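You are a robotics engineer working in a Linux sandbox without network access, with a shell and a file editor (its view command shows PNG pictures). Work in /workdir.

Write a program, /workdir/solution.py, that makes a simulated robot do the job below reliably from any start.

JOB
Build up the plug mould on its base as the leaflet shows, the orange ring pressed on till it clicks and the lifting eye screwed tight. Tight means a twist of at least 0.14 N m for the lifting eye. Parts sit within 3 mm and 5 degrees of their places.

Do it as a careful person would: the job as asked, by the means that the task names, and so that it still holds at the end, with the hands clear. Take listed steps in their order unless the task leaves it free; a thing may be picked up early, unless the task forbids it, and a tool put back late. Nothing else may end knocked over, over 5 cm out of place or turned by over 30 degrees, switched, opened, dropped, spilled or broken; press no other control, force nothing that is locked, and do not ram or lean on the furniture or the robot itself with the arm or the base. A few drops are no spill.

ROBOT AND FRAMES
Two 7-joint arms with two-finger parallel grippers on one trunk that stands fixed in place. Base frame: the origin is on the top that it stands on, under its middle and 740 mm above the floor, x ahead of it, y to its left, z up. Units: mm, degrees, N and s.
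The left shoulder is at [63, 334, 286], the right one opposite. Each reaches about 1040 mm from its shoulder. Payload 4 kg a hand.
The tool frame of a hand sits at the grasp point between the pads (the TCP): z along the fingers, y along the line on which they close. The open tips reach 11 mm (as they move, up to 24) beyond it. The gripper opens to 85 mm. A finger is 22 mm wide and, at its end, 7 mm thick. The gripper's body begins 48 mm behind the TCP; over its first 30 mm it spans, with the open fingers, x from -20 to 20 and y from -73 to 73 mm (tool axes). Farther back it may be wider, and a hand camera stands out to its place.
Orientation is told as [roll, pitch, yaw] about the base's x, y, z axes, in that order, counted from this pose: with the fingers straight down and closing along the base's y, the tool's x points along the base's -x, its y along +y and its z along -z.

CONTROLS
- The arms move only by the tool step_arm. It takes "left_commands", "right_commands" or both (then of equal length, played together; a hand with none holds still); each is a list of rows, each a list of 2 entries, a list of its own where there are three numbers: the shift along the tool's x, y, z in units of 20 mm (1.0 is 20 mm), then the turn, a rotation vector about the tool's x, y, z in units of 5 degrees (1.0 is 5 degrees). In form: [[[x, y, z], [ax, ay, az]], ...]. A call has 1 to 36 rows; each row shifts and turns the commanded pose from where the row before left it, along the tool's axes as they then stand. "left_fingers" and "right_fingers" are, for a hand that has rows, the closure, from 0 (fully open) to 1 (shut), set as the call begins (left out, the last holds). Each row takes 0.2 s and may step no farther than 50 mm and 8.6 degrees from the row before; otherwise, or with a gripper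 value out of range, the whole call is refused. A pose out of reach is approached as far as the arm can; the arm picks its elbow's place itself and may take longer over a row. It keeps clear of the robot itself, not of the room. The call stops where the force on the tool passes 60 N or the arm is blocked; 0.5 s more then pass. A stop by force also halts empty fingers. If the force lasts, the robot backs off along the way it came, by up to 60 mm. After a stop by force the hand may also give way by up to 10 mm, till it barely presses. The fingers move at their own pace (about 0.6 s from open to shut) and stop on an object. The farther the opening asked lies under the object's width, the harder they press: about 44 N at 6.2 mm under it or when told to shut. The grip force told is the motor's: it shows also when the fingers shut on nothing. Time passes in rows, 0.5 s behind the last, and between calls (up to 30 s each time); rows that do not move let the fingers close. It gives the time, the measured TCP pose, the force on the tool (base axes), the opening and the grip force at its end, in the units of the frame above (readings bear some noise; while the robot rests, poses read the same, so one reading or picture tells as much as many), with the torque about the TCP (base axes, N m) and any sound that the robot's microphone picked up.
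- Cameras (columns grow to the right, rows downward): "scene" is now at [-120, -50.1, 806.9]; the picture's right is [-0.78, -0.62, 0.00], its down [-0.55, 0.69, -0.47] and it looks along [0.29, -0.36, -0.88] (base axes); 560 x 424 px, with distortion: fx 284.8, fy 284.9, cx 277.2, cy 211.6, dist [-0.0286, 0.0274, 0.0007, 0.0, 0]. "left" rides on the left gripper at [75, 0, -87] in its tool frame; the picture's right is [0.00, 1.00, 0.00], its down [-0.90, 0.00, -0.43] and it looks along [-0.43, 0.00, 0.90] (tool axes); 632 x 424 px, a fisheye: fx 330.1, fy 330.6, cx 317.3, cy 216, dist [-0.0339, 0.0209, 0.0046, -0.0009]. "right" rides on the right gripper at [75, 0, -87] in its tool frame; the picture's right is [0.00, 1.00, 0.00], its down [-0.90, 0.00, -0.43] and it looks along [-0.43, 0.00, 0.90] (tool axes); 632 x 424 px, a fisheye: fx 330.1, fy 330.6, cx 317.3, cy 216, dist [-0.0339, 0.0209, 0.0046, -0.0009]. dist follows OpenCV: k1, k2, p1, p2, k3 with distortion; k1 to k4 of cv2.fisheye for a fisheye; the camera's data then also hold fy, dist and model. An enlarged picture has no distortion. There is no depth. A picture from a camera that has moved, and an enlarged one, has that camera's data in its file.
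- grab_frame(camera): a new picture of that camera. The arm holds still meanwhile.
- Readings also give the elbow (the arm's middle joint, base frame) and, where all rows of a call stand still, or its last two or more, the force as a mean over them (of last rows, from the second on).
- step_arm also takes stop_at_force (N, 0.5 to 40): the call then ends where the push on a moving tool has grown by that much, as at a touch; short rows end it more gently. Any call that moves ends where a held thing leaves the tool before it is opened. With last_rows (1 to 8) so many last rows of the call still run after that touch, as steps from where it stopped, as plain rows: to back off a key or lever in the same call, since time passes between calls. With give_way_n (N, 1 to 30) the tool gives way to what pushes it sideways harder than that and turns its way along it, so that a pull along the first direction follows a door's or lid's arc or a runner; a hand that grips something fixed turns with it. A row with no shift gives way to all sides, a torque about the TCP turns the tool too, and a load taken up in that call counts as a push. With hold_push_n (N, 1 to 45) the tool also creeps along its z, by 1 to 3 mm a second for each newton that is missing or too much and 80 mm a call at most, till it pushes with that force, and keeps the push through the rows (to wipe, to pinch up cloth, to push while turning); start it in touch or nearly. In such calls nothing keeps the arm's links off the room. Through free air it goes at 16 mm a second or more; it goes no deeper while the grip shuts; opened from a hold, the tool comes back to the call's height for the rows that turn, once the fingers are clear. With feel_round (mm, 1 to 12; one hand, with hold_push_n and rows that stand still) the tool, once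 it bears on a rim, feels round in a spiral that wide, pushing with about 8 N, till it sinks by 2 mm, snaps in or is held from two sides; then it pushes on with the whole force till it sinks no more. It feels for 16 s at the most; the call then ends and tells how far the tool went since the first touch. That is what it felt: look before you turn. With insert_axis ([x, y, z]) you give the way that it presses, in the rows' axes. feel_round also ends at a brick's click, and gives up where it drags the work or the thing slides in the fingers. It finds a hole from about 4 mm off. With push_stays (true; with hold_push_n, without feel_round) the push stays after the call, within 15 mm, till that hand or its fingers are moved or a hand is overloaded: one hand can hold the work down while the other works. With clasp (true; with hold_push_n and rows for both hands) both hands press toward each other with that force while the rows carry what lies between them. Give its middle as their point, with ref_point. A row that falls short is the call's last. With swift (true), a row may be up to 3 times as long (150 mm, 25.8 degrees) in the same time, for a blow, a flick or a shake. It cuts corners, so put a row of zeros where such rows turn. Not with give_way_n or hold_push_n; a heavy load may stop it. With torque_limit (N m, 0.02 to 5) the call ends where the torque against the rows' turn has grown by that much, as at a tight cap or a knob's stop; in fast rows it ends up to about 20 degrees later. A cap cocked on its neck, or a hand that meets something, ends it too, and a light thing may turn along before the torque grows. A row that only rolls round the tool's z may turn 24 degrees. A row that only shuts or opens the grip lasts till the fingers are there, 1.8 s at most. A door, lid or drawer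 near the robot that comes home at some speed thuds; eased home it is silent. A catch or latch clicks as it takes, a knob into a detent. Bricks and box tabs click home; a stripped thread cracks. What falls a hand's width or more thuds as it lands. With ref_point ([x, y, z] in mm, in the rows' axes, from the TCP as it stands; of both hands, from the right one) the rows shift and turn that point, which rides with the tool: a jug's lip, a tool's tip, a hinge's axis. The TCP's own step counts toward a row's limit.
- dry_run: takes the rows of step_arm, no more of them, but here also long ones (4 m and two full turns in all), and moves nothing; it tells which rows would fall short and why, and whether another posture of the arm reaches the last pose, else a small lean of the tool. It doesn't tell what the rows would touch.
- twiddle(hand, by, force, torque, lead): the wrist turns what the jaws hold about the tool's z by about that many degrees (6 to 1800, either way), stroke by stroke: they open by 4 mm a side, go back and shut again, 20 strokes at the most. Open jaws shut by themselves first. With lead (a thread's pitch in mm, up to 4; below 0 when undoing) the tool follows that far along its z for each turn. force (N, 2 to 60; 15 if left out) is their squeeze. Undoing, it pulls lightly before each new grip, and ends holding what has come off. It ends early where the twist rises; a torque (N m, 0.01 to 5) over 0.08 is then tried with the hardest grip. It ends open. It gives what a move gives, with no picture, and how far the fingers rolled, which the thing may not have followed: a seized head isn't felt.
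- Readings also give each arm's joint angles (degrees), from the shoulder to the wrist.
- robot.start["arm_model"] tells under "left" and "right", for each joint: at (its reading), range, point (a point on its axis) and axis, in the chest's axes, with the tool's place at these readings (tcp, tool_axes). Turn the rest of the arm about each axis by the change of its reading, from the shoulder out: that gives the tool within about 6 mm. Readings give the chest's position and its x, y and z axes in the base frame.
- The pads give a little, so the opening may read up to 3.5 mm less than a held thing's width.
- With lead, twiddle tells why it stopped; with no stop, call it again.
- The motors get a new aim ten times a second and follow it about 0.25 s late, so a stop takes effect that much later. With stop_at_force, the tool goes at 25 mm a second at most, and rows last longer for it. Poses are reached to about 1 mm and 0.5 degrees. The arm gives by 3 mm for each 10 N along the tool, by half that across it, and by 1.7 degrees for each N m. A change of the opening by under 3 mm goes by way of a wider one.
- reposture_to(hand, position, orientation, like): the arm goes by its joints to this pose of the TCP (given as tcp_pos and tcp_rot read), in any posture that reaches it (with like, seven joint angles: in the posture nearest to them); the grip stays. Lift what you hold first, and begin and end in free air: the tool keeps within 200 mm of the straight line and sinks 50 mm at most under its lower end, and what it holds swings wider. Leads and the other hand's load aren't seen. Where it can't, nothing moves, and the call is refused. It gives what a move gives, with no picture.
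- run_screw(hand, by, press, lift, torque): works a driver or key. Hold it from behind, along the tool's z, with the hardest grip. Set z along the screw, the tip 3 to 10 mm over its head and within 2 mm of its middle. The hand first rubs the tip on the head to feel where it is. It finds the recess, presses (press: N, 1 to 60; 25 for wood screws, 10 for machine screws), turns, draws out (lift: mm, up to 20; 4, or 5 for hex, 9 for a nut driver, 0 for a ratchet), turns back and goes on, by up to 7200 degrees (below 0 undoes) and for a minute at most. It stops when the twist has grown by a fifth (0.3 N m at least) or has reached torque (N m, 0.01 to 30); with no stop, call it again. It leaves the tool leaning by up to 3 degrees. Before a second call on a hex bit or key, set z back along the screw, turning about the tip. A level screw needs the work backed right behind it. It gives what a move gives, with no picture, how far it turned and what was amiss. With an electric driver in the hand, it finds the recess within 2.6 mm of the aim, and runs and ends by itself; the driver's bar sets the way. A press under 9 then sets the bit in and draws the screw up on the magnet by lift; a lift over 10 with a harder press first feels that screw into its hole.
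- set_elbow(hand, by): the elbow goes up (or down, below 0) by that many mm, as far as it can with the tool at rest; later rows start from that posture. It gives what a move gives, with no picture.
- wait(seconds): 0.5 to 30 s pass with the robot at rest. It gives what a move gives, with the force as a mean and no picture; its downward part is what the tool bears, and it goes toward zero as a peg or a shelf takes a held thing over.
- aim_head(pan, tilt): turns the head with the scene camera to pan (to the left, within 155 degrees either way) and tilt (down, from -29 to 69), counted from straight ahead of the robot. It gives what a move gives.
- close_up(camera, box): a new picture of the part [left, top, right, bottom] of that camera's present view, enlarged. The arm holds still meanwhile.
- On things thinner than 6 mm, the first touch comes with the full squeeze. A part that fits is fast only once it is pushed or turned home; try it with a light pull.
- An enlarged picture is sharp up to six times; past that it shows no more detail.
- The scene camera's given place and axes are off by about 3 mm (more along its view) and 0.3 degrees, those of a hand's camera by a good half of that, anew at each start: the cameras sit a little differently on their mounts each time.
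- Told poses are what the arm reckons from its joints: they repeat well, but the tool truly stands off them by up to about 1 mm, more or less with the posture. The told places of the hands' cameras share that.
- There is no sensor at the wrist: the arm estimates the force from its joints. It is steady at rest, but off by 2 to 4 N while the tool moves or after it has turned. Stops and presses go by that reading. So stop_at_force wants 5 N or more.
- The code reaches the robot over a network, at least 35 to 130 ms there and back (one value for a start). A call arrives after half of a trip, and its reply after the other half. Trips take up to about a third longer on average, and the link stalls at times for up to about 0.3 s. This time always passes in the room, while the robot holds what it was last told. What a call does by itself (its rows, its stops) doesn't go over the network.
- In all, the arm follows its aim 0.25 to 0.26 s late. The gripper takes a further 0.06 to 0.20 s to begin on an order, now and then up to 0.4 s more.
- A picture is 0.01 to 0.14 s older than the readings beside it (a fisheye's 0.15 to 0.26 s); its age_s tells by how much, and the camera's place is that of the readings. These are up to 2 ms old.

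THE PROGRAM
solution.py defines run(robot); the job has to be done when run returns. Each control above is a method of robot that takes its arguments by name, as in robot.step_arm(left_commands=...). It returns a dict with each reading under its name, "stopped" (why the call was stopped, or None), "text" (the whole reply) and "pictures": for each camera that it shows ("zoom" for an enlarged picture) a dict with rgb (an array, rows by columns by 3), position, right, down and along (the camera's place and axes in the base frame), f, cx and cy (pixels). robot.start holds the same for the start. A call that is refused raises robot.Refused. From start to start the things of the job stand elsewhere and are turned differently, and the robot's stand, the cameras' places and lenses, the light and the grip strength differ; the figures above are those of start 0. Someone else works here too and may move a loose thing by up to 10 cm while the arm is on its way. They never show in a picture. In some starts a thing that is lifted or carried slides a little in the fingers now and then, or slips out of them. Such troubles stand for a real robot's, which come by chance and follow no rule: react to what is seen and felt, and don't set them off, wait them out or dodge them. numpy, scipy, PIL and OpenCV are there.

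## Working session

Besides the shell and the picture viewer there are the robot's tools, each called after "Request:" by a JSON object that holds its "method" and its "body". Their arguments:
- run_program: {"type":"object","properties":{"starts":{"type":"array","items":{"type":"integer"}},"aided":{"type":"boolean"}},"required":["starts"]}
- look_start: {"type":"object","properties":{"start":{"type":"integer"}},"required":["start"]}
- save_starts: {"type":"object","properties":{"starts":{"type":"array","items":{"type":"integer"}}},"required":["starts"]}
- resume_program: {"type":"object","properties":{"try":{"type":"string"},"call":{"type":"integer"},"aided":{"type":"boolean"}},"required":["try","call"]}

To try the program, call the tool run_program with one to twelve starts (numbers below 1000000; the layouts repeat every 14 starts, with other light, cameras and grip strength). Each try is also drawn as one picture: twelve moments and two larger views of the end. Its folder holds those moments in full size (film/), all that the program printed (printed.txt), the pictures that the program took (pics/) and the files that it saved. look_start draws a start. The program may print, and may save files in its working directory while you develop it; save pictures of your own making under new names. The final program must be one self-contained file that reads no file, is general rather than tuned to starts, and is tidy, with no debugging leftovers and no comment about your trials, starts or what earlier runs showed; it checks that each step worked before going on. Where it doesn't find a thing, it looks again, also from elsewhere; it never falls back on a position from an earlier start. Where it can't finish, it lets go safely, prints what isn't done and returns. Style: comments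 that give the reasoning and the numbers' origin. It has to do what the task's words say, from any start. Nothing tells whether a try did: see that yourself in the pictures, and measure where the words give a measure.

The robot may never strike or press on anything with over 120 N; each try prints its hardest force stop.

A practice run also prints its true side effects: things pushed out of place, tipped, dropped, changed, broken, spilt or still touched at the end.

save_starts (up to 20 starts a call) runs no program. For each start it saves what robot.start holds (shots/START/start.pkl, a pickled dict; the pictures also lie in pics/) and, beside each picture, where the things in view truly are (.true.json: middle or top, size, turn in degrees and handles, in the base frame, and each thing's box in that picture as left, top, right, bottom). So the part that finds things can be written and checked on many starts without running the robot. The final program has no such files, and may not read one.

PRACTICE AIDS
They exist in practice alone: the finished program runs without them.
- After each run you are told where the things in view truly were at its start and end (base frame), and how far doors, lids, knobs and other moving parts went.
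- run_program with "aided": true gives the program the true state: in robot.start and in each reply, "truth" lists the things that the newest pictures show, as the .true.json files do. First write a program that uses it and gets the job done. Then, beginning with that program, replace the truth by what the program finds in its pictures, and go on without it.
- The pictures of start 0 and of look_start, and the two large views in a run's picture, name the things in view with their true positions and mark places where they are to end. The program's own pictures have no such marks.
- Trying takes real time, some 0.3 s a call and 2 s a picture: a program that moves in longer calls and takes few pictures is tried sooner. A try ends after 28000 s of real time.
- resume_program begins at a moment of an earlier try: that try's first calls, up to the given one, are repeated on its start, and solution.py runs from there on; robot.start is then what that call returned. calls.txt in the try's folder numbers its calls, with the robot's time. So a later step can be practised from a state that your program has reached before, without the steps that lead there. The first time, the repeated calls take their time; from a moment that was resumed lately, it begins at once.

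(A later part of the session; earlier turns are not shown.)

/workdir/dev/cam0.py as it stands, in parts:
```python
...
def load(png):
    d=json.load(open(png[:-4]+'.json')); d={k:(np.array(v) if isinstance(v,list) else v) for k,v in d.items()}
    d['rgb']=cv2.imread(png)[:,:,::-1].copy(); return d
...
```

Request:
{"method": "run_program", "body": {"starts": [6,10,13]}}

```text
start 6: the program ran to its end; ended at 98 s after 53 calls; force stops 0; side effects: none; picture: runs/024_start6/film.png
truly, at the start (base frame, mm): ejector plate middle [742.0, -332.0, 32.0], turned 132.0 degrees; core plate middle [695.0, -543.0, 9.0], turned 108.0 degrees; cavity plate middle [570.0, -631.0, 11.0], turned 153.0 degrees; return spring middle [316.0, -439.0, 29.0], turned 124.0 degrees; spacer block middle [489.0, -213.0, 17.0], turned 111.0 degrees; core insert middle [356.0, -260.0, 11.0], turned 131.0 degrees; guide pillar middle [365.0, -405.0, 21.0], turned 124.0 degrees; return spring middle [282.0, -389.0, 29.0], turned 124.0 degrees; spacer block middle [439.0, -104.0, 17.0], turned 134.0 degrees; core insert middle [354.0, -184.0, 11.0], turned 144.0 degrees; guide pillar middle [331.0, -355.0, 21.0], turned 124.0 degrees; sprue bush middle [298.0, -306.0, 21.0], turned 124.0 degrees; locating ring middle [287.0, -69.0, 6.0], turned -31.0 degrees; lifting eye middle [248.0, -340.0, 33.0], turned 124.0 degrees; spare coil middle [246.0, 33.0, 14.0], turned 143.0 degrees; leaflet middle [225.0, -590.0, 133.0], turned 137.0 degrees
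truly, at the end (base frame, mm): ejector plate middle [512.0, -340.0, 48.0], turned 135.0 degrees; core plate middle [695.0, -543.0, 9.0], turned 108.0 degrees; cavity plate middle [570.0, -631.0, 11.0], turned 153.0 degrees; return spring middle [316.0, -439.0, 29.0], turned 124.0 degrees; spacer block middle [489.0, -213.0, 17.0], turned 111.0 degrees; core insert middle [356.0, -260.0, 11.0], turned 131.0 degrees; guide pillar middle [365.0, -405.0, 21.0], turned 124.0 degrees; return spring middle [282.0, -389.0, 29.0], turned 124.0 degrees; spacer block middle [439.0, -104.0, 17.0], turned 134.0 degrees; core insert middle [354.0, -184.0, 11.0], turned 144.0 degrees; guide pillar middle [331.0, -355.0, 21.0], turned 124.0 degrees; sprue bush middle [298.0, -306.0, 21.0], turned 124.0 degrees; locating ring middle [287.0, -69.0, 6.0], turned -31.0 degrees; lifting eye middle [248.0, -340.0, 33.0], turned 124.0 degrees; pin holder middle [307.0, -372.0, 14.0], turned 124.0 degrees; leaflet middle [225.0, -590.0, 133.0], turned 137.0 degrees
Not done: the return spring could not be put on

start 10: the program crashed; ended at 109 s after 55 calls; force stops 0; side effects: mould spring0 is still touched; picture: runs/024_start10/film.png
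truly, at the start (base frame, mm): ejector plate middle [418.0, -489.0, 32.0], turned 90.0 degrees; core plate middle [332.0, -485.0, 9.0], turned 91.0 degrees; cavity plate middle [182.0, -373.0, 11.0], turned 95.0 degrees; return spring middle [142.0, -143.0, 29.0], turned 114.0 degrees; spacer block middle [371.0, -176.0, 17.0], turned 117.0 degrees; core insert middle [419.0, -120.0, 11.0], turned 74.0 degrees; guide pillar middle [197.0, -119.0, 21.0], turned 114.0 degrees; return spring middle [118.0, -88.0, 29.0], turned 114.0 degrees; spacer block middle [406.0, -9.0, 17.0], turned 60.0 degrees; core insert middle [299.0, -71.0, 11.0], turned 80.0 degrees; guide pillar middle [173.0, -64.0, 21.0], turned 114.0 degrees; sprue bush middle [149.0, -9.0, 21.0], turned 114.0 degrees; locating ring middle [391.0, 75.0, 6.0], turned -88.0 degrees; lifting eye middle [94.0, -33.0, 33.0], turned 114.0 degrees; filter bowl middle [252.0, -690.0, 88.0], turned 90.0 degrees; baffle nut middle [252.0, -690.0, 87.0], turned 90.0 degrees
truly, at the end (base frame, mm): ejector plate middle [272.0, -252.0, 48.0], turned 90.0 degrees; core plate middle [332.0, -485.0, 9.0], turned 91.0 degrees; cavity plate middle [182.0, -373.0, 11.0], turned 95.0 degrees; return spring middle [142.0, -142.0, 54.0], turned 114.0 degrees; spacer block middle [371.0, -176.0, 17.0], turned 117.0 degrees; core insert middle [419.0, -120.0, 11.0], turned 74.0 degrees; guide pillar middle [197.0, -119.0, 21.0], turned 114.0 degrees; return spring middle [118.0, -88.0, 29.0], turned 114.0 degrees; spacer block middle [406.0, -9.0, 17.0], turned 60.0 degrees; core insert middle [299.0, -71.0, 11.0], turned 80.0 degrees; guide pillar middle [173.0, -64.0, 21.0], turned 114.0 degrees; sprue bush middle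 [149.0, -9.0, 21.0], turned 114.0 degrees; locating ring middle [391.0, 75.0, 6.0], turned -88.0 degrees; lifting eye middle [94.0, -33.0, 33.0], turned 114.0 degrees; pin holder middle [145.0, -76.0, 14.0], turned 114.0 degrees; filter bowl middle [252.0, -690.0, 88.0], turned 90.0 degrees
truly, parts that move: brown kit box inner wall turns from 90 (shut) to 0 (open) degrees: 0 at the start, 0 to 0 on the way, 0 at the end; brown kit box left front ear turns from 90 (shut) to 0 (open) degrees: -0 at the start, -0 to -0 on the way, -0 at the end
Traceback (most recent call last):
  File "solution.py", line 1862, in run
    job.fit_on(name, seat)
    ~~~~~~~~~~^^^^^^^^^^^^
  File "solution.py", line 1847, in fit_on
    if self.attempt(name, np.array(seat, float)):
       ~~~~~~~~~~~~^^^^^^^^^^^^^^^^^^^^^^^^^^^^^
  File "solution.py", line 1801, in attempt
    goal = self.insert(self.mould, plan.place)
  File "solution.py", line 1666, in insert
    load.carry(outlook, ground)
    ~~~~~~~~~~^^^^^^^^^^^^^^^^^
  File "solution.py", line 1481, in carry
    arm.move(raised(arm.tool, max(path[0, 2, 3] - arm.tool[2, 3], 0)), *path[1:], end)
    ~~~~~~~~^^^^^^^^^^^^^^^^^^^^^^^^^^^^^^^^^^^^^^^^^^^^^^^^^^^^^^^^^^^^^^^^^^^^^^^^^^
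  File "solution.py", line 1012, in move
    stopped = self.play(self.rows(poses, stride, turning) + [STILL], gap)
                        ~~~~~~~~~^^^^^^^^^^^^^^^^^^^^^^^^
  File "solution.py", line 992, in rows
    for share in np.arange(1, count + 1) / count:
                 ~~~~~~~~~^^^^^^^^^^^^^^
ValueError: Maximum allowed size exceeded

start 13: the program ran to its end; ended at 1034 s after 506 calls; force stops 0; side effects: none; picture: runs/024_start13/film.png
truly, at the start (base frame, mm): ejector plate middle [319.0, -565.0, 32.0], turned 91.0 degrees; core plate middle [191.0, -547.0, 9.0], turned 78.0 degrees; cavity plate middle [51.0, -530.0, 11.0], turned 54.0 degrees; return spring middle [69.0, -206.0, 29.0], turned 83.0 degrees; spacer block middle [330.0, -150.0, 17.0], turned 66.0 degrees; core insert middle [225.0, -122.0, 11.0], turned 70.0 degrees; guide pillar middle [129.0, -213.0, 21.0], turned 83.0 degrees; return spring middle [76.0, -146.0, 29.0], turned 83.0 degrees; spacer block middle [350.0, -8.0, 17.0], turned 75.0 degrees; core insert middle [212.0, -48.0, 11.0], turned 100.0 degrees; guide pillar middle [136.0, -153.0, 21.0], turned 83.0 degrees; sprue bush middle [143.0, -94.0, 21.0], turned 83.0 degrees; locating ring middle [129.0, 22.0, 6.0], turned -109.0 degrees; lifting eye middle [83.0, -87.0, 33.0], turned 83.0 degrees; filter bowl middle [202.0, -740.0, 88.0], turned 90.0 degrees; baffle nut middle [202.0, -740.0, 87.0], turned 90.0 degrees
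truly, at the end (base frame, mm): ejector plate middle [222.0, -302.0, 48.0], turned 90.0 degrees; core plate middle [222.0, -302.0, 59.0], turned 90.0 degrees; cavity plate middle [51.0, -530.0, 11.0], turned 54.0 degrees; spacer block middle [222.0, -236.0, 33.0], turned 90.0 degrees; core insert middle [222.0, -324.0, 69.0], turned -141.0 degrees; guide pillar middle [134.0, -204.0, 21.0], turned 87.0 degrees; spacer block middle [222.0, -368.0, 33.0], turned -90.0 degrees; core insert middle [222.0, -280.0, 69.0], turned -94.0 degrees; guide pillar middle [137.0, -143.0, 21.0], turned 175.0 degrees; sprue bush middle [140.0, -84.0, 21.0], turned 87.0 degrees; locating ring middle [129.0, 22.0, 6.0], turned -109.0 degrees; lifting eye middle [80.0, -81.0, 33.0], turned 87.0 degrees; filter bowl middle [202.0, -740.0, 88.0], turned 90.0 degrees; baffle nut middle [202.0, -740.0, 87.0], turned 90.0 degrees; new element middle [202.0, -740.0, 61.0], turned -90.0 degrees; brown kit box inner wall middle [376.0, 370.0, 2.0], turned to 0.0 degrees (shut 90.0, open 0.0)
truly, parts that move: brown kit box inner wall turns from 90 (shut) to 0 (open) degrees: 0 at the start, 0 to 0 on the way, 0 at the end; brown kit box wall top turns from 90 (shut) to 0 (open) degrees: -0 at the start, -0 to -0 on the way, -0 at the end
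Trying again: reposture_to was refused: it found no way there; nothing moved
Trying again: the left arm did not get there: out of reach
Trying again: the guide pillar does not go home
Not done: the guide pillar could not be put on
```

```bash
cd /workdir; ls runs | tail -4
```

```text
023_start3
024_start10
024_start13
024_start6
```

```bash
cd /workdir; for s in 6 10 13; do echo == $s; ls -l --time-style=full-iso runs/024_start$s/log.txt runs/024_start$s/state00.pkl; done; cat runs/024_start6/log.txt | tail -30; echo; tail -12 runs/024_start10/log.txt
```

```text
== 6
-rw-r--r-- 1 agent agent    1530 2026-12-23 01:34:15.884964798 +0000 runs/024_start6/log.txt
-rw-r--r-- 1 agent agent 1615369 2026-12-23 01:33:12.211727054 +0000 runs/024_start6/state00.pkl
== 10
-rw-r--r-- 1 agent agent    1851 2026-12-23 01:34:19.752687194 +0000 runs/024_start10/log.txt
-rw-r--r-- 1 agent agent 1616478 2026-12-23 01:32:43.720136646 +0000 runs/024_start10/state00.pkl
== 13
-rw-r--r-- 1 agent agent   14096 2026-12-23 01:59:15.014646652 +0000 runs/024_start13/log.txt
-rw-r--r-- 1 agent agent 1616484 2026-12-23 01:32:50.044220937 +0000 runs/024_start13/state00.pkl
#3 calibrate right [-0.85 1.08 2.68 -0.11 -0.06 -0.00] 0.94
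#7 spot base <513.1 -337.7 -0.1 yaw 135.1 tilt 0.4> 0.31 [0.33 0.76]
#10 spot ejector plate <743.3 -330.2 0.4 yaw 132.3 tilt 0.3> 0.50 [0.76 0.63]
#11 spot locating ring <287.9 -68.5 0.4 yaw 0.0 tilt 0.2> 0.87 [0.96]
#12 spot core insert <355.0 -182.8 -1.7 yaw 0.0 tilt 0.0> 0.85 [0.74]
#13 spot core insert <357.3 -259.4 -0.3 yaw -0.0 tilt 0.1> 0.79 [0.80]
#14 spot spacer block <490.5 -211.5 -1.1 yaw 110.9 tilt 0.5> 0.81 [0.81]
#15 spot spacer block <439.3 -103.4 0.4 yaw 133.9 tilt 0.3> 0.79 [0.91]
#18 spot core plate <695.6 -542.3 1.1 yaw 108.0 tilt 0.5> 0.78 [0.76 0.63]
#23 spot cavity plate <571.1 -630.6 0.7 yaw 152.7 tilt 0.2> 0.86 [0.89 0.57]
#26 calibrate left [-0.98 0.61 0.21 0.04 0.04 0.09] 0.98
#33 spot holder <471.6 -189.0 -0.2 yaw -160.2 tilt 0.0> 0.55 [0.37 0.36]
#33 CHECKPOINT 0 t 58.80 real 124
#33 PLAN ejector plate to base <0.0 0.0 16.0 yaw 0.0 tilt 0.0> right cost 0.49 width 52 tilt 0 z 22.6 yaw 132>135
#37 seen ejector plate <742.9 -331.5 1.3 yaw 132.2 tilt 0.1> moved [-0.37 -1.33 1.29] 0.93
#40 grip 51.80 [-0.60 -0.50 0.90] [0.63 0.49]
#44 held ejector plate [0.01 -0.07 0.86] -0.37 0.86 51.80
#45 base [-0.59 -1.40 0.05] [0.27 -0.14 -0.04] 0.74
#47 down False [0.01 -0.67 0.59] [0.05 -0.16 0.09] [-1.50 0.90 0.40]
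#48 held ejector plate [0.07 -0.01 -0.03] 0.10 0.84 51.80
#48 home 0.59 0.00 0.01
#52 base [-0.54 -1.39 0.26] [-0.20 -0.01 0.03] 0.82
#52 placed ejector plate [0.02 -0.43 0.36] 0.13 0.90
#52 CHECKPOINT 1 t 95.40 real 188

#31 grip 52.10 [-2.70 -0.40 0.90] [0.88 0.28]
#35 held ejector plate [-0.26 -0.02 0.29] -0.12 0.85 52.10
#36 base [0.52 -1.17 0.78] [0.25 0.34 -0.20] 0.80
#38 down False [-0.13 -0.55 -0.90] [0.03 -0.25 0.04] [2.10 -1.40 6.30]
#39 held ejector plate [-0.11 -0.03 0.18] 0.00 0.81 52.10
#39 home -0.90 0.00 0.05
#44 base [0.40 -1.51 -0.51] [0.16 0.23 -0.16] 0.76
#44 placed ejector plate [-0.19 -0.26 0.46] 0.18 0.84
#44 CHECKPOINT 1 t 84.80 real 168
#45 PLAN return spring to base <-38.0 13.0 28.0 yaw 135.0 tilt 0.0> left cost 0.15 width 15 tilt 8 z 30.5 yaw -21>-135
#50 seen return spring <141.4 -142.5 18.3 yaw 113.6 tilt 0.1> moved [0.00 0.39 0.31] 0.83
#53 grip 14.80 [0.50 1.30 1.20] [0.16 0.25]
```

```bash
cd /workdir; cut -c1-220 runs/024_start13/log.txt | sed -n '20,400p'
```

```text
#42 PLAN ejector plate to base <0.0 0.0 16.0 yaw 0.0 tilt 0.0> left cost 1.02 width 52 tilt 16 z 24.8 yaw 120>90
#47 seen ejector plate <358.6 -376.2 -0.6 yaw 120.2 tilt 0.2> moved [1.01 0.81 -0.58] 0.91
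#50 grip 52.10 [0.50 0.30 -0.10] [1.40 0.21]
#54 held ejector plate [0.22 -0.03 -0.48] 0.09 0.83 52.10
#55 base [-0.91 0.15 -0.23] [0.25 0.08 0.08] 0.64
#57 down False [-0.09 -0.05 0.46] [-0.01 -0.13 0.03] [0.70 -1.50 1.10]
#58 held ejector plate [0.09 -0.01 -0.12] 0.01 0.84 52.10
#58 home 0.46 0.00 0.01
#63 base [-0.56 0.07 0.01] [-0.09 0.14 -0.04] 0.78
#63 placed ejector plate [-0.23 0.26 0.60] 0.11 0.90
#63 CHECKPOINT 1 t 125.60 real 228
#64 PLAN return spring to base <-38.0 13.0 28.0 yaw 135.0 tilt 0.0> left cost 1.71 width 15 tilt 0 z 35.2 yaw -127>-135
#68 seen return spring <76.2 -146.0 18.4 yaw 83.1 tilt 0.1> moved [0.19 0.36 0.43] 0.79
#71 grip 14.50 [-0.10 0.50 0.10] [0.75 0.30]
#75 held return spring [-5.61 0.04 4.34] -6.32 0.72 14.50
#76 base [-0.84 0.17 0.14] [-0.11 0.20 0.16] 0.74
#78 down False [0.24 -0.01 0.79] [-0.22 0.27 -0.06] [-0.90 -1.60 6.40]
#79 held return spring [-4.19 0.03 5.78] -2.74 0.82 14.50
#79 home 0.79 0.00 0.21
#84 base [-0.73 0.19 0.31] [-0.01 0.16 0.18] 0.73
#84 placed return spring [0.63 0.66 1.09] 0.78 0.82
#84 CHECKPOINT 2 t 163.60 real 287
#85 PLAN return spring to base <38.0 13.0 28.0 yaw -135.0 tilt 0.0> left cost 1.27 width 15 tilt -8 z 30.5 yaw -127>-45
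#89 seen return spring <68.1 -206.5 17.0 yaw 83.1 tilt 0.1> moved [-0.73 -0.53 -1.04] 0.74
#92 grip 13.90 [-0.10 -0.20 -0.30] [0.76 0.45]
#93 carry by joints True
#94 TROUBLE reposture_to was refused: it found no way there; nothing moved
#98 held return spring [-0.28 0.21 0.03] -0.62 0.66 13.90
#100 down False [-0.57 0.34 -1.16] [0.19 -0.15 0.07] [0.10 0.70 2.10]
#104 PLAN return spring to base <38.0 13.0 28.0 yaw 45.0 tilt 0.0> left cost 0.66 width 15 tilt 8 z 30.5 yaw -165>135
#108 seen return spring <268.7 -151.5 -0.3 yaw 180.0 tilt 0.0> moved [1.09 0.51 -0.31] 0.79
#111 grip 14.90 [0.60 -0.70 2.30] [0.66 0.22]
#115 held return spring [-2.75 0.02 -1.33] -10.42 0.68 14.90
#116 base [-0.78 0.49 -0.02] [-0.06 0.13 0.11] 0.73
#118   ! step_arm left stopped in row 7 (left hand): TOUCH
#118 down True [-0.27 0.41 20.48] [-0.10 -0.17 -0.20] [0.30 1.60 1.00]
#119   ! step_arm left stopped in row 5 (left hand): TOUCH
#119 down True [-0.50 -0.30 20.18] [-0.02 0.04 -0.23] [0.70 0.50 0.40]
#120 held return spring [-0.42 0.01 -0.13] -2.19 0.71 14.90
#120 home 20.18 0.00 0.03
#122 held return spring [-0.19 0.03 -0.34] -2.04 0.66 14.90
#123 base [-0.74 0.58 0.00] [0.01 0.11 0.18] 0.71
#125   ! step_arm left stopped in row 7 (left hand): TOUCH
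#125 down True [-0.03 -0.24 20.87] [0.36 -0.06 -0.12] [0.00 0.60 1.90]
#126   ! step_arm left stopped in row 6 (left hand): TOUCH
#126 down True [0.10 -0.40 20.37] [0.22 -0.06 -0.14] [-0.10 0.20 -0.60]
#127   ! step_arm left the left tool went since the first touch: [-0.6, 0.9, -19.2] | stopped in row 3 (left hand): it sank and bears again, or is held from two sides; the commanded pose is now the measured one
#128 down False [-0.53 0.56 0.37] [0.02 0.28 -0.06] [-1.40 2.80 3.80]
#129 held return spring [-0.52 -0.04 0.16] -2.55 0.77 14.90
#129 home 0.37 0.00 0.13
#134 base [-0.65 0.29 -0.28] [-0.11 0.19 0.07] 0.76
#134 placed return spring [0.50 -0.25 0.44] 0.33 0.86
#134 CHECKPOINT 3 t 239.70 real 425
#135 PLAN spacer block to base <-66.0 0.0 16.0 yaw 0.0 tilt 0.0> left cost 0.40 width 58 tilt 8 z 30.7 yaw -105>90
#139 seen spacer block <349.7 -7.4 0.1 yaw 75.5 tilt 0.0> moved [-0.14 0.22 0.08] 0.91
#142 grip 58.10 [1.00 0.50 0.70] [1.02 0.17]
#146 held spacer block [-0.26 -0.03 0.32] 0.71 0.81 58.10
#147 base [-0.43 0.50 0.09] [-0.15 0.17 0.10] 0.65
#149 down False [-0.23 0.09 -0.14] [-0.21 0.05 -0.14] [0.10 -3.70 2.60]
#150 held spacer block [-0.05 0.03 -0.02] -0.13 0.76 58.10
#150 home -0.14 0.00 0.02
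#155 base [-0.83 -0.28 1.20] [0.10 0.04 0.03] 0.71
#155 placed spacer block [0.22 0.49 -1.17] 0.95 0.86
#155 CHECKPOINT 4 t 277.30 real 486
#156 PLAN spacer block to base <66.0 0.0 16.0 yaw 0.0 tilt 0.0> left cost 0.00 width 58 tilt 0 z 29.4 yaw 66>90
#160 seen spacer block <329.7 -149.4 -0.2 yaw 65.9 tilt 0.4> moved [-0.20 0.56 -0.21] 0.99
#163 grip 58.10 [0.20 0.20 0.70] [1.23 0.24]
#167 held spacer block [-0.35 -0.03 0.07] 0.55 0.95 58.10
#168 base [-1.05 0.43 -0.12] [0.04 0.27 -0.07] 0.76
#170 down False [0.25 -0.16 -0.04] [0.04 0.02 0.16] [0.30 -1.00 0.80]
#171 held spacer block [0.22 0.05 0.03] 0.33 0.89 58.10
#171 home -0.04 0.00 0.13
#175 base [-0.48 0.34 -0.49] [-0.01 0.39 -0.08] 0.76
#175 placed spacer block [-0.18 -0.17 0.28] 0.26 0.92
#175 CHECKPOINT 5 t 311.10 real 536
#176 PLAN core plate to base <0.0 0.0 50.0 yaw 0.0 tilt 0.0> left cost 1.67 width 58 tilt 37 z 24.6 yaw 79>90
#180 seen core plate <191.1 -546.5 -0.6 yaw 78.5 tilt 0.1> moved [-0.75 0.17 -0.59] 0.68
#183 grip 58.10 [-0.20 -1.00 2.20] [1.26 0.38]
#184 TROUBLE the left arm did not get there: out of reach
#188 held core plate [1.08 -0.01 0.22] 0.62 0.64 58.10
#190 down False [-0.13 -0.23 0.19] [-0.05 0.15 0.23] [-0.50 0.90 -1.00]
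#194 PLAN core plate to base <0.0 0.0 50.0 yaw 0.0 tilt 0.0> left cost 1.14 width 58 tilt 23 z 24.6 yaw 60>90
#199 seen core plate <311.9 -422.3 0.3 yaw 59.8 tilt 0.2> moved [-0.62 -0.30 0.30] 0.73
#202 grip 58.10 [-0.10 1.50 1.70] [1.52 0.34]
#206 held core plate [-0.18 -0.02 0.29] 0.45 0.71 58.10
#207 base [-0.51 0.57 0.33] [0.06 0.12 0.18] 0.73
#209 down False [-0.24 -0.82 0.13] [-0.03 0.08 0.19] [1.10 0.30 -1.10]
#210 held core plate [-0.04 -0.06 0.04] -0.05 0.69 58.10
#210 home 0.13 0.00 0.06
#214 base [-0.96 0.32 1.34] [0.13 -0.04 0.02] 0.81
#214 placed core plate [0.14 -0.45 -1.33] 0.35 0.75
#214 CHECKPOINT 6 t 374.20 real 636
#215 PLAN core insert to base <-22.0 0.0 58.0 yaw 60.0 tilt 0.0> left cost 0.05 width 16 tilt 0 z 36.7 yaw -0>150
#219 seen core insert <224.4 -121.9 0.6 yaw -0.0 tilt 0.0> moved [0.02 0.65 0.62] 0.93
#222 grip 14.90 [-0.40 -2.20 -0.50] [0.53 0.22]
#227 held core insert [0.14 0.02 0.43] 0.09 0.74 14.90
#228 base [-0.70 -0.30 0.54] [-0.00 0.07 0.32] 0.71
#230 down False [0.51 -0.35 -0.06] [0.03 0.17 -0.11] [-0.30 0.50 2.50]
#231 held core insert [-0.09 -0.01 -0.15] -0.44 0.73 14.90
#231 home -0.06 0.00 0.09
#235 base [-0.21 -0.09 0.15] [-0.15 0.03 0.36] 0.77
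#235 placed core insert [0.14 -0.38 0.42] 0.72 0.75
#235 CHECKPOINT 7 t 409.60 real 697
#236 PLAN core insert to base <22.0 0.0 58.0 yaw 75.0 tilt 0.0> left cost 0.02 width 16 tilt 0 z 36.7 yaw 0>165
#240 seen core insert <211.2 -47.5 0.5 yaw 0.0 tilt 0.0> moved [-0.14 0.43 0.51] 0.93
#243 grip 15.50 [0.10 0.50 0.40] [1.83 0.37]
#247 held core insert [-0.02 0.02 0.54] 0.08 0.77 15.50
#248 base [-0.54 -0.43 0.42] [0.02 -0.39 0.16] 0.73
#250 down False [0.75 0.19 -0.09] [-0.08 0.14 -0.36] [-2.00 1.00 3.60]
#251 held core insert [0.03 -0.01 -0.13] -0.10 0.77 15.50
#251 home -0.09 0.00 0.04
#255 base [-0.35 -0.31 0.31] [0.12 -0.30 -0.09] 0.77
#255 placed core insert [0.14 0.24 0.09] 0.46 0.75
#255 CHECKPOINT 8 t 447.30 real 766
#256 PLAN guide pillar to base <-66.0 14.0 55.0 yaw -45.0 tilt 0.0> left cost 0.40 width 12 tilt 16 z 42.8 yaw -7>45
#260 seen guide pillar <135.5 -153.0 4.1 yaw 83.1 tilt 0.1> moved [-0.15 0.55 0.13] 0.79
#263 grip 11.90 [0.30 0.00 0.20] [0.59 0.28]
#267 held guide pillar [5.13 0.04 -2.24] 5.57 0.70 11.90
#268 base [-0.36 -0.48 0.21] [0.20 -0.05 -0.12] 0.80
#270   ! step_arm left stopped in row 7 (left hand): TOUCH
#270 down True [-0.19 -0.64 15.41] [0.10 0.16 0.09] [-0.20 0.70 0.40]
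#271   ! step_arm left stopped in row 7 (left hand): TOUCH
#271 down True [-0.20 0.60 15.41] [0.03 0.23 0.09] [-0.60 -0.70 0.20]
#272 held guide pillar [2.27 -0.01 -1.31] 2.07 0.78 11.90
#272 home 15.41 0.00 0.60
#274 held guide pillar [1.24 0.06 -0.80] 1.06 0.73 11.90
#275 base [-0.27 -0.38 0.30] [0.20 0.01 -0.11] 0.79
#277   ! step_arm left stopped in row 8 (left hand): TOUCH
#277 down True [-0.02 -0.29 15.45] [-0.46 -0.11 -0.00] [0.50 -0.30 -2.40]
#278   ! step_arm left stopped in row 6 (left hand): TOUCH
#278 down True [0.50 -0.90 15.65] [0.17 0.10 -0.01] [-2.30 0.00 2.10]
#279   ! step_arm left the left tool went since the first touch: [-3.9, -0.9, -12.6] | stopped in row 3 (left hand): it sank and bears again, or is held from two sides; the commanded pose is now the measured one
#280 down False [-3.02 -1.89 3.05] [-0.46 0.32 -0.36] [-2.80 -0.40 6.00]
#281 held guide pillar [0.83 -0.09 -0.90] 0.47 0.77 11.90
#281 home 3.05 0.00 0.09
#284 held guide pillar [1.61 -0.10 -0.98] 2.17 0.75 11.90
#285 base [-0.56 0.29 0.49] [0.18 0.10 -0.14] 0.76
#287   ! step_arm left stopped in row 7 (left hand): TOUCH
#287 down True [-0.00 -0.82 15.62] [-0.18 0.08 -0.05] [-0.20 -0.10 0.30]
#288   ! step_arm left stopped in row 7 (left hand): TOUCH
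#288 down True [0.50 0.10 15.72] [-0.11 0.15 0.04] [0.40 0.10 1.40]
#289   ! step_arm left the left tool went since the first touch: [-3.6, -2.1, -12.5] | stopped in row 3 (left hand): it sank and bears again, or is held from two sides; the commanded pose is now the measured one
#290 down False [-3.10 -2.72 3.12] [-0.53 0.29 -0.04] [-4.10 -2.10 5.70]
#291 held guide pillar [0.82 -0.03 -1.00] 0.66 0.75 11.90
#291 home 3.12 0.00 0.05
#293 TROUBLE the guide pillar does not go home
#296 held guide pillar [1.35 -0.07 -1.17] 2.53 0.77 11.90
#297 holder [0.04 0.59 0.12] [0.13 -0.01 0.12] 0.80
#299   ! step_arm left stopped in row 5 (left hand): TOUCH
#299 down True [0.48 -0.51 17.09] [0.09 0.17 0.03] [0.30 -0.30 0.20]
#300   ! step_arm left stopped in row 5 (left hand): TOUCH
#300 down True [-0.30 -0.20 16.89] [0.08 0.07 -0.06] [-1.00 0.40 1.30]
#301 held guide pillar [0.45 -0.04 -0.77] -0.85 0.80 11.90
#301 home 16.89 0.00 0.17
#303 held guide pillar [0.95 -0.04 -0.36] 0.35 0.77 11.90
#304 holder [-0.06 0.53 0.18] [0.02 0.08 0.02] 0.78
#306   ! step_arm left stopped in row 5 (left hand): TOUCH
#306 down True [-0.31 -0.83 16.87] [-0.04 0.14 0.03] [-0.40 -1.30 0.10]
#307   ! step_arm left stopped in row 5 (left hand): TOUCH
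#307 down True [0.20 0.50 16.97] [-0.33 0.17 0.13] [0.20 0.60 0.90]
#308   ! step_arm left the left tool went since the first touch: [-0.4, -2.7, -13.4] | stopped in row 3 (left hand): it sank and bears again, or is held from two sides; the commanded pose is now the measured one
#309 down False [-0.41 -2.63 3.27] [-0.65 0.01 0.05] [-1.20 -1.80 8.40]
#310 held guide pillar [-0.56 0.02 -0.94] -1.89 0.83 11.90
#310 home 3.27 0.00 0.50
#313 held guide pillar [0.30 -0.02 -0.95] -0.50 0.81 11.90
#314 holder [1.16 5.53 2.16] [0.45 0.22 0.83] 0.38
#316 down False [-0.04 -0.28 2.04] [-0.07 -0.06 -0.00] [0.50 2.70 6.00]
#317   ! step_arm left the left tool went since the first touch: [-0.2, 0.2, -0.2]
#318 down False [-0.04 -0.18 1.74] [-0.23 0.35 0.76] [-1.60 1.90 13.90]
#319 held guide pillar [0.02 0.01 -0.65] 0.17 0.82 11.90
#319 home 1.74 0.00 0.39
#324 PLAN guide pillar to base <-66.0 14.0 55.0 yaw 135.0 tilt 0.0> left cost 0.53 width 12 tilt -8 z 42.0 yaw 128>-135
#328 seen guide pillar <140.3 -149.3 2.2 yaw 83.1 tilt 0.0> moved [4.73 4.26 -1.79] 0.19
#332 spot holder <161.0 65.7 1.1 yaw -91.6 tilt 0.1> 0.43 [0.34 0.13]
#349 PLAN guide pillar to base <-66.0 14.0 55.0 yaw 135.0 tilt 0.0> left cost 0.53 width 12 tilt -8 z 42.0 yaw 128>-135
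#354 seen guide pillar <132.3 -152.5 4.0 yaw 83.1 tilt 0.2> moved [-3.35 1.13 -0.02] 0.13
#358 spot holder <161.1 67.8 -0.7 yaw -90.7 tilt 0.1> 0.41 [0.32 0.14]
#368 spot holder <165.1 -760.0 -2.9 yaw 84.8 tilt 0.2> 0.55 [0.38 0.18]
#376 PLAN guide pillar to base <-66.0 14.0 55.0 yaw 135.0 tilt 0.0> left cost 0.53 width 12 tilt -8 z 42.0 yaw 128>-135
#381 seen guide pillar <132.5 -151.7 3.9 yaw 83.1 tilt 0.2> moved [-3.09 1.89 -0.08] 0.10
#385 spot holder <159.3 66.2 1.6 yaw -90.1 tilt 0.1> 0.41 [0.33 0.14]
#402 PLAN guide pillar to base <-66.0 14.0 55.0 yaw 135.0 tilt 0.0> left cost 0.53 width 12 tilt -8 z 42.0 yaw 128>-135
#407 seen guide pillar <132.3 -152.9 3.3 yaw 83.1 tilt 0.1> moved [-3.35 0.73 -0.74] 0.11
#427 PLAN guide pillar to base <-66.0 14.0 55.0 yaw 135.0 tilt 0.0> left cost 0.53 width 12 tilt -8 z 42.0 yaw 128>-135
#432 seen guide pillar <131.6 -150.3 3.5 yaw 83.1 tilt 0.1> moved [-4.04 3.24 -0.49] 0.11
#452 PLAN guide pillar to base <-66.0 14.0 55.0 yaw 135.0 tilt 0.0> left cost 0.53 width 12 tilt -8 z 42.0 yaw 128>-135
#457 seen guide pillar <131.9 -151.9 3.7 yaw 83.1 tilt 0.1> moved [-3.75 1.66 -0.31] 0.13
#462 spot holder <166.2 63.7 0.8 yaw -95.7 tilt 0.2> 0.41 [0.32 0.10]
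#477 spot holder <240.7 176.8 -5.8 yaw 1.8 tilt 0.3> 0.32 [0.32 0.19]
#480 PLAN guide pillar to base <-66.0 14.0 55.0 yaw 135.0 tilt 0.0> left cost 0.53 width 12 tilt -8 z 42.0 yaw 128>-135
#485 seen guide pillar <131.6 -150.4 3.5 yaw 83.1 tilt 0.1> moved [-4.03 3.22 -0.47] 0.13
```

```bash
cd /workdir; python3 sheet.py 024_start13 258-292; cat sheet.py; sed -n '260,272p' runs/024_start13/moves.txt
```

```text
10 pictures
"""sheet.py RUN [pattern|from-to] : contact sheet of debug pictures"""
import sys,glob,cv2,numpy as np,re,os
run=sorted(glob.glob('/workdir/runs/%s*'%sys.argv[1]))[-1] if not os.path.isdir(sys.argv[1]) else sys.argv[1]
fs=sorted(glob.glob(run+'/v[0-9]*.jpg')); size=316
for a in sys.argv[2:]:
    if re.fullmatch(r'\d+-\d+',a): lo,hi=map(int,a.split('-')); fs=[f for f in fs if lo<=int(os.path.basename(f)[1:5])<=hi]
    elif re.fullmatch(r's\d+',a): size=int(a[1:])
    else: fs=[f for f in fs if re.search(a,os.path.basename(f))]
n=1264//size; ims=[]
for f in fs[:24]:
    im=cv2.imread(f); im=cv2.resize(im,None,fx=size/max(im.shape[:2]),fy=size/max(im.shape[:2]),interpolation=cv2.INTER_AREA)
    o=np.zeros((size,size,3),np.uint8); o[:im.shape[0],:im.shape[1]]=im; ims.append(o)
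while len(ims)%n and len(ims)>n: ims.append(ims[0]*0)
cv2.imwrite('/workdir/pics/sheet.png',np.vstack([np.hstack(ims[i:i+n]) for i in range(0,len(ims),n)])); print(len(fs),'pictures')
#260 780s t=462.6 close_up left [[139.40 -154.10 86.00] [-0.20 16.10 -7.00] [1.40 -1.10 0.50] [70.30 43.00 -1.80 89.10 -16.20 55.80 125.30] 85.10]
#261 782s t=464.6 step_arm left [[140.00 -153.50 74.60] [0.20 15.90 -7.20] [1.00 -0.50 1.80] [70.30 44.20 -2.00 89.20 -15.80 54.80 125.50] 24.10]
#262 784s t=466.5 step_arm left [[138.80 -153.90 46.90] [-0.20 15.80 -7.00] [0.10 -0.50 0.00] [69.90 46.70 -2.80 90.50 -16.10 50.60 126.20] 24.10]
#263 786s t=467.7 step_arm left [[138.90 -153.90 46.90] [-0.20 15.80 -7.00] [0.30 0.00 0.20] [69.90 46.70 -2.80 90.50 -16.10 50.60 126.20] 11.90]
#264 788s t=469.2 step_arm left [[138.90 -153.20 72.10] [-0.20 15.80 -7.10] [-0.20 -0.80 -3.60] [69.70 44.20 -3.00 89.90 -15.40 53.60 125.00] 11.90]
#265 791s t=469.2 dry_run left [[138.90 -153.20 72.10] [-0.20 15.80 -7.10] [-0.20 -0.80 -3.60] [69.70 44.20 -3.00 89.90 -15.40 53.60 125.00] 11.90]
#266 799s t=476.6 step_arm left [[236.70 -340.60 141.70] [-0.30 16.30 45.40] [-0.90 0.70 -1.90] [72.90 56.00 11.70 49.60 -26.30 70.20 75.70] 11.90]
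#267 801s t=476.6 close_up left [[236.70 -340.60 141.70] [-0.30 16.30 45.40] [-0.90 0.70 -1.90] [72.90 56.00 11.70 49.60 -26.30 70.20 75.70] 11.90]
#268 804s t=476.6 close_up left [[236.70 -340.60 141.70] [-0.30 16.30 45.40] [-0.90 0.70 -1.90] [72.90 56.00 11.70 49.60 -26.30 70.20 75.70] 11.90]
#269 808s t=479.7 step_arm left [[210.60 -365.40 111.80] [0.30 10.50 44.50] [-0.50 0.00 -1.20] [77.50 63.20 13.80 38.00 -22.50 75.90 68.70] 11.90]
#270 815s t=481.6 step_arm left [[210.80 -366.40 110.80] [0.20 10.60 45.00] [-0.20 0.70 0.40] [77.50 63.30 13.60 38.10 -22.40 75.60 68.20] 11.90]
#271 824s t=483.6 step_arm left [[210.60 -365.80 110.80] [0.20 10.70 45.00] [-0.60 -0.70 0.20] [77.40 63.10 13.30 38.50 -22.20 75.30 68.30] 11.90]
#272 826s t=483.6 close_up left [[210.60 -365.80 110.80] [0.20 10.70 45.00] [-0.60 -0.70 0.20] [77.40 63.10 13.30 38.50 -22.20 75.30 68.30] 11.90]
```

View /workdir/pics/sheet.png

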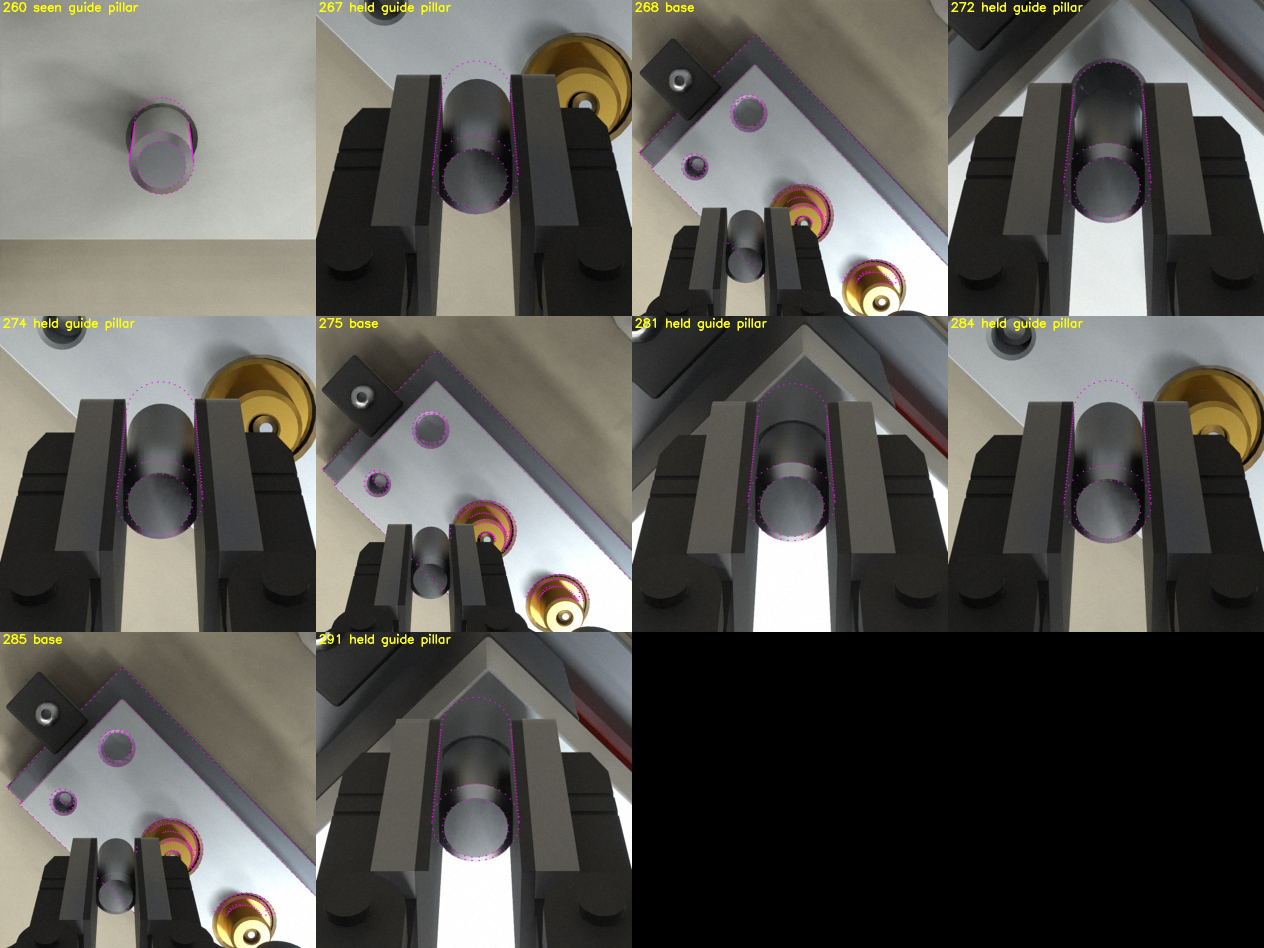

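```bash
cd /workdir; python3 sheet.py 024_start13 'held_return'; cp pics/sheet.png pics/sheet2.png;  python3 sheet.py 024_start6 'search|holder' s632; cat dev/lib.py; ls shots | head -20; python3 -c "
import json;d=json.load(open('shots/3/pics/000_scene.true.json'));print(json.dumps(d)[:1500])"
```

```text
7 pictures
10 pictures
import sys,glob,pickle,os
os.environ['OMP_NUM_THREADS']='1'
exec(open('/workdir/solution.py').read())
def views(run):
    run=sorted(glob.glob('/workdir/runs/%s*'%run))[-1]; out={}
    with open(run+'/views.pkl','rb') as f:
        while True:
            try: n,name,st,Ts=pickle.load(f)
            except EOFError: break
            v=View.__new__(View); v.__dict__.update(st); v.rgb=cv2.imdecode(st['rgb'],1).astype(np.float32); hs=[]
            for d,T in st['hiders']:
                sh=Shape(); sh.__dict__.update(d); hs.append((sh,T))
            v.hiders=hs; v.tool=hs[0][1] if hs else None; out[n,name]=(v,Ts)
    return out
def over(v,items):
    im=v.rgb.astype(np.uint8).copy()
    for sh,T in items:
        for u,w in v.edges(sh,T)[2]: cv2.circle(im,(int(u*16),int(w*16)),12,(255,0,255),-1,cv2.LINE_AA,4)
    return im
def sheet(ims,n=2,size=632):
    ims=[cv2.resize(i,None,fx=size/max(i.shape[:2]),fy=size/max(i.shape[:2]),interpolation=cv2.INTER_AREA) for i in ims]
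    ims=[np.pad(i,((0,size-i.shape[0]),(0,size-i.shape[1]),(0,0))) for i in ims]
    while len(ims)%n and len(ims)>n: ims.append(ims[0]*0)
    cv2.imwrite('/workdir/pics/sheet.png',np.vstack([np.hstack(ims[i:i+n]) for i in range(0,len(ims),n)])[:,:,::-1])
0
1
10
11
12
13
2
3
4
5
6
7
8
9
{"time_s": 0.0, "things": [{"name": "ejector plate", "centre": [421.0, -574.0, 32.0], "size": [100.0, 52.0, 63.0], "yaw": 101.0, "tilt": 0, "foot_top_z": [0.0, 63.0], "box": [303, 109, 329, 134]}, {"name": "core plate", "centre": [320.0, -594.0, 9.0], "size": [156.0, 58.0, 18.0], "yaw": 97.0, "tilt": 0, "foot_top_z": [0.0, 18.0], "box": [316, 121, 352, 153]}, {"name": "cavity plate", "centre": [136.0, -568.0, 11.0], "size": [156.0, 58.0, 22.0], "yaw": 124.0, "tilt": 0, "foot_top_z": [0.0, 22.0]}, {"name": "return spring", "centre": [179.0, -219.0, 29.0], "size": [15.0, 15.0, 22.0], "yaw": 115.0, "tilt": 0, "foot_top_z": [18.0, 40.0], "box": [273, 205, 278, 212]}, {"name": "spacer block", "centre": [369.0, -255.0, 17.0], "size": [24.0, 58.0, 34.0], "yaw": 100.0, "tilt": 0, "foot_top_z": [0.0, 34.0], "box": [248, 157, 263, 175]}, {"name": "core insert", "centre": [300.0, -172.0, 11.0], "size": [24.0, 24.0, 22.0], "yaw": 90.0, "tilt": 0, "foot_top_z": [0.0, 22.0], "box": [242, 188, 250, 195]}, {"name": "guide pillar", "centre": [233.0, -194.0, 21.0], "size": [12.0, 12.0, 34.0], "yaw": 115.0, "tilt": 0, "foot_top_z": [4.0, 38.0]}, {"name": "return spring", "centre": [154.0, -165.0, 29.0], "size": [15.0, 15.0, 22.0], "yaw": 115.0, "tilt": 0, "foot_top_z": [18.0, 40.0], "box": [263, 220, 268, 226]}, {"name": "spacer block", "centre": [373.0, -196.0, 17.0], "size": [24.0, 58.0, 34.0], "yaw": 76.0, "tilt": 0, "foot_top_z": [0.0, 34.0], "box": [236, 163, 247, 182]}, {"name": "core ins
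```

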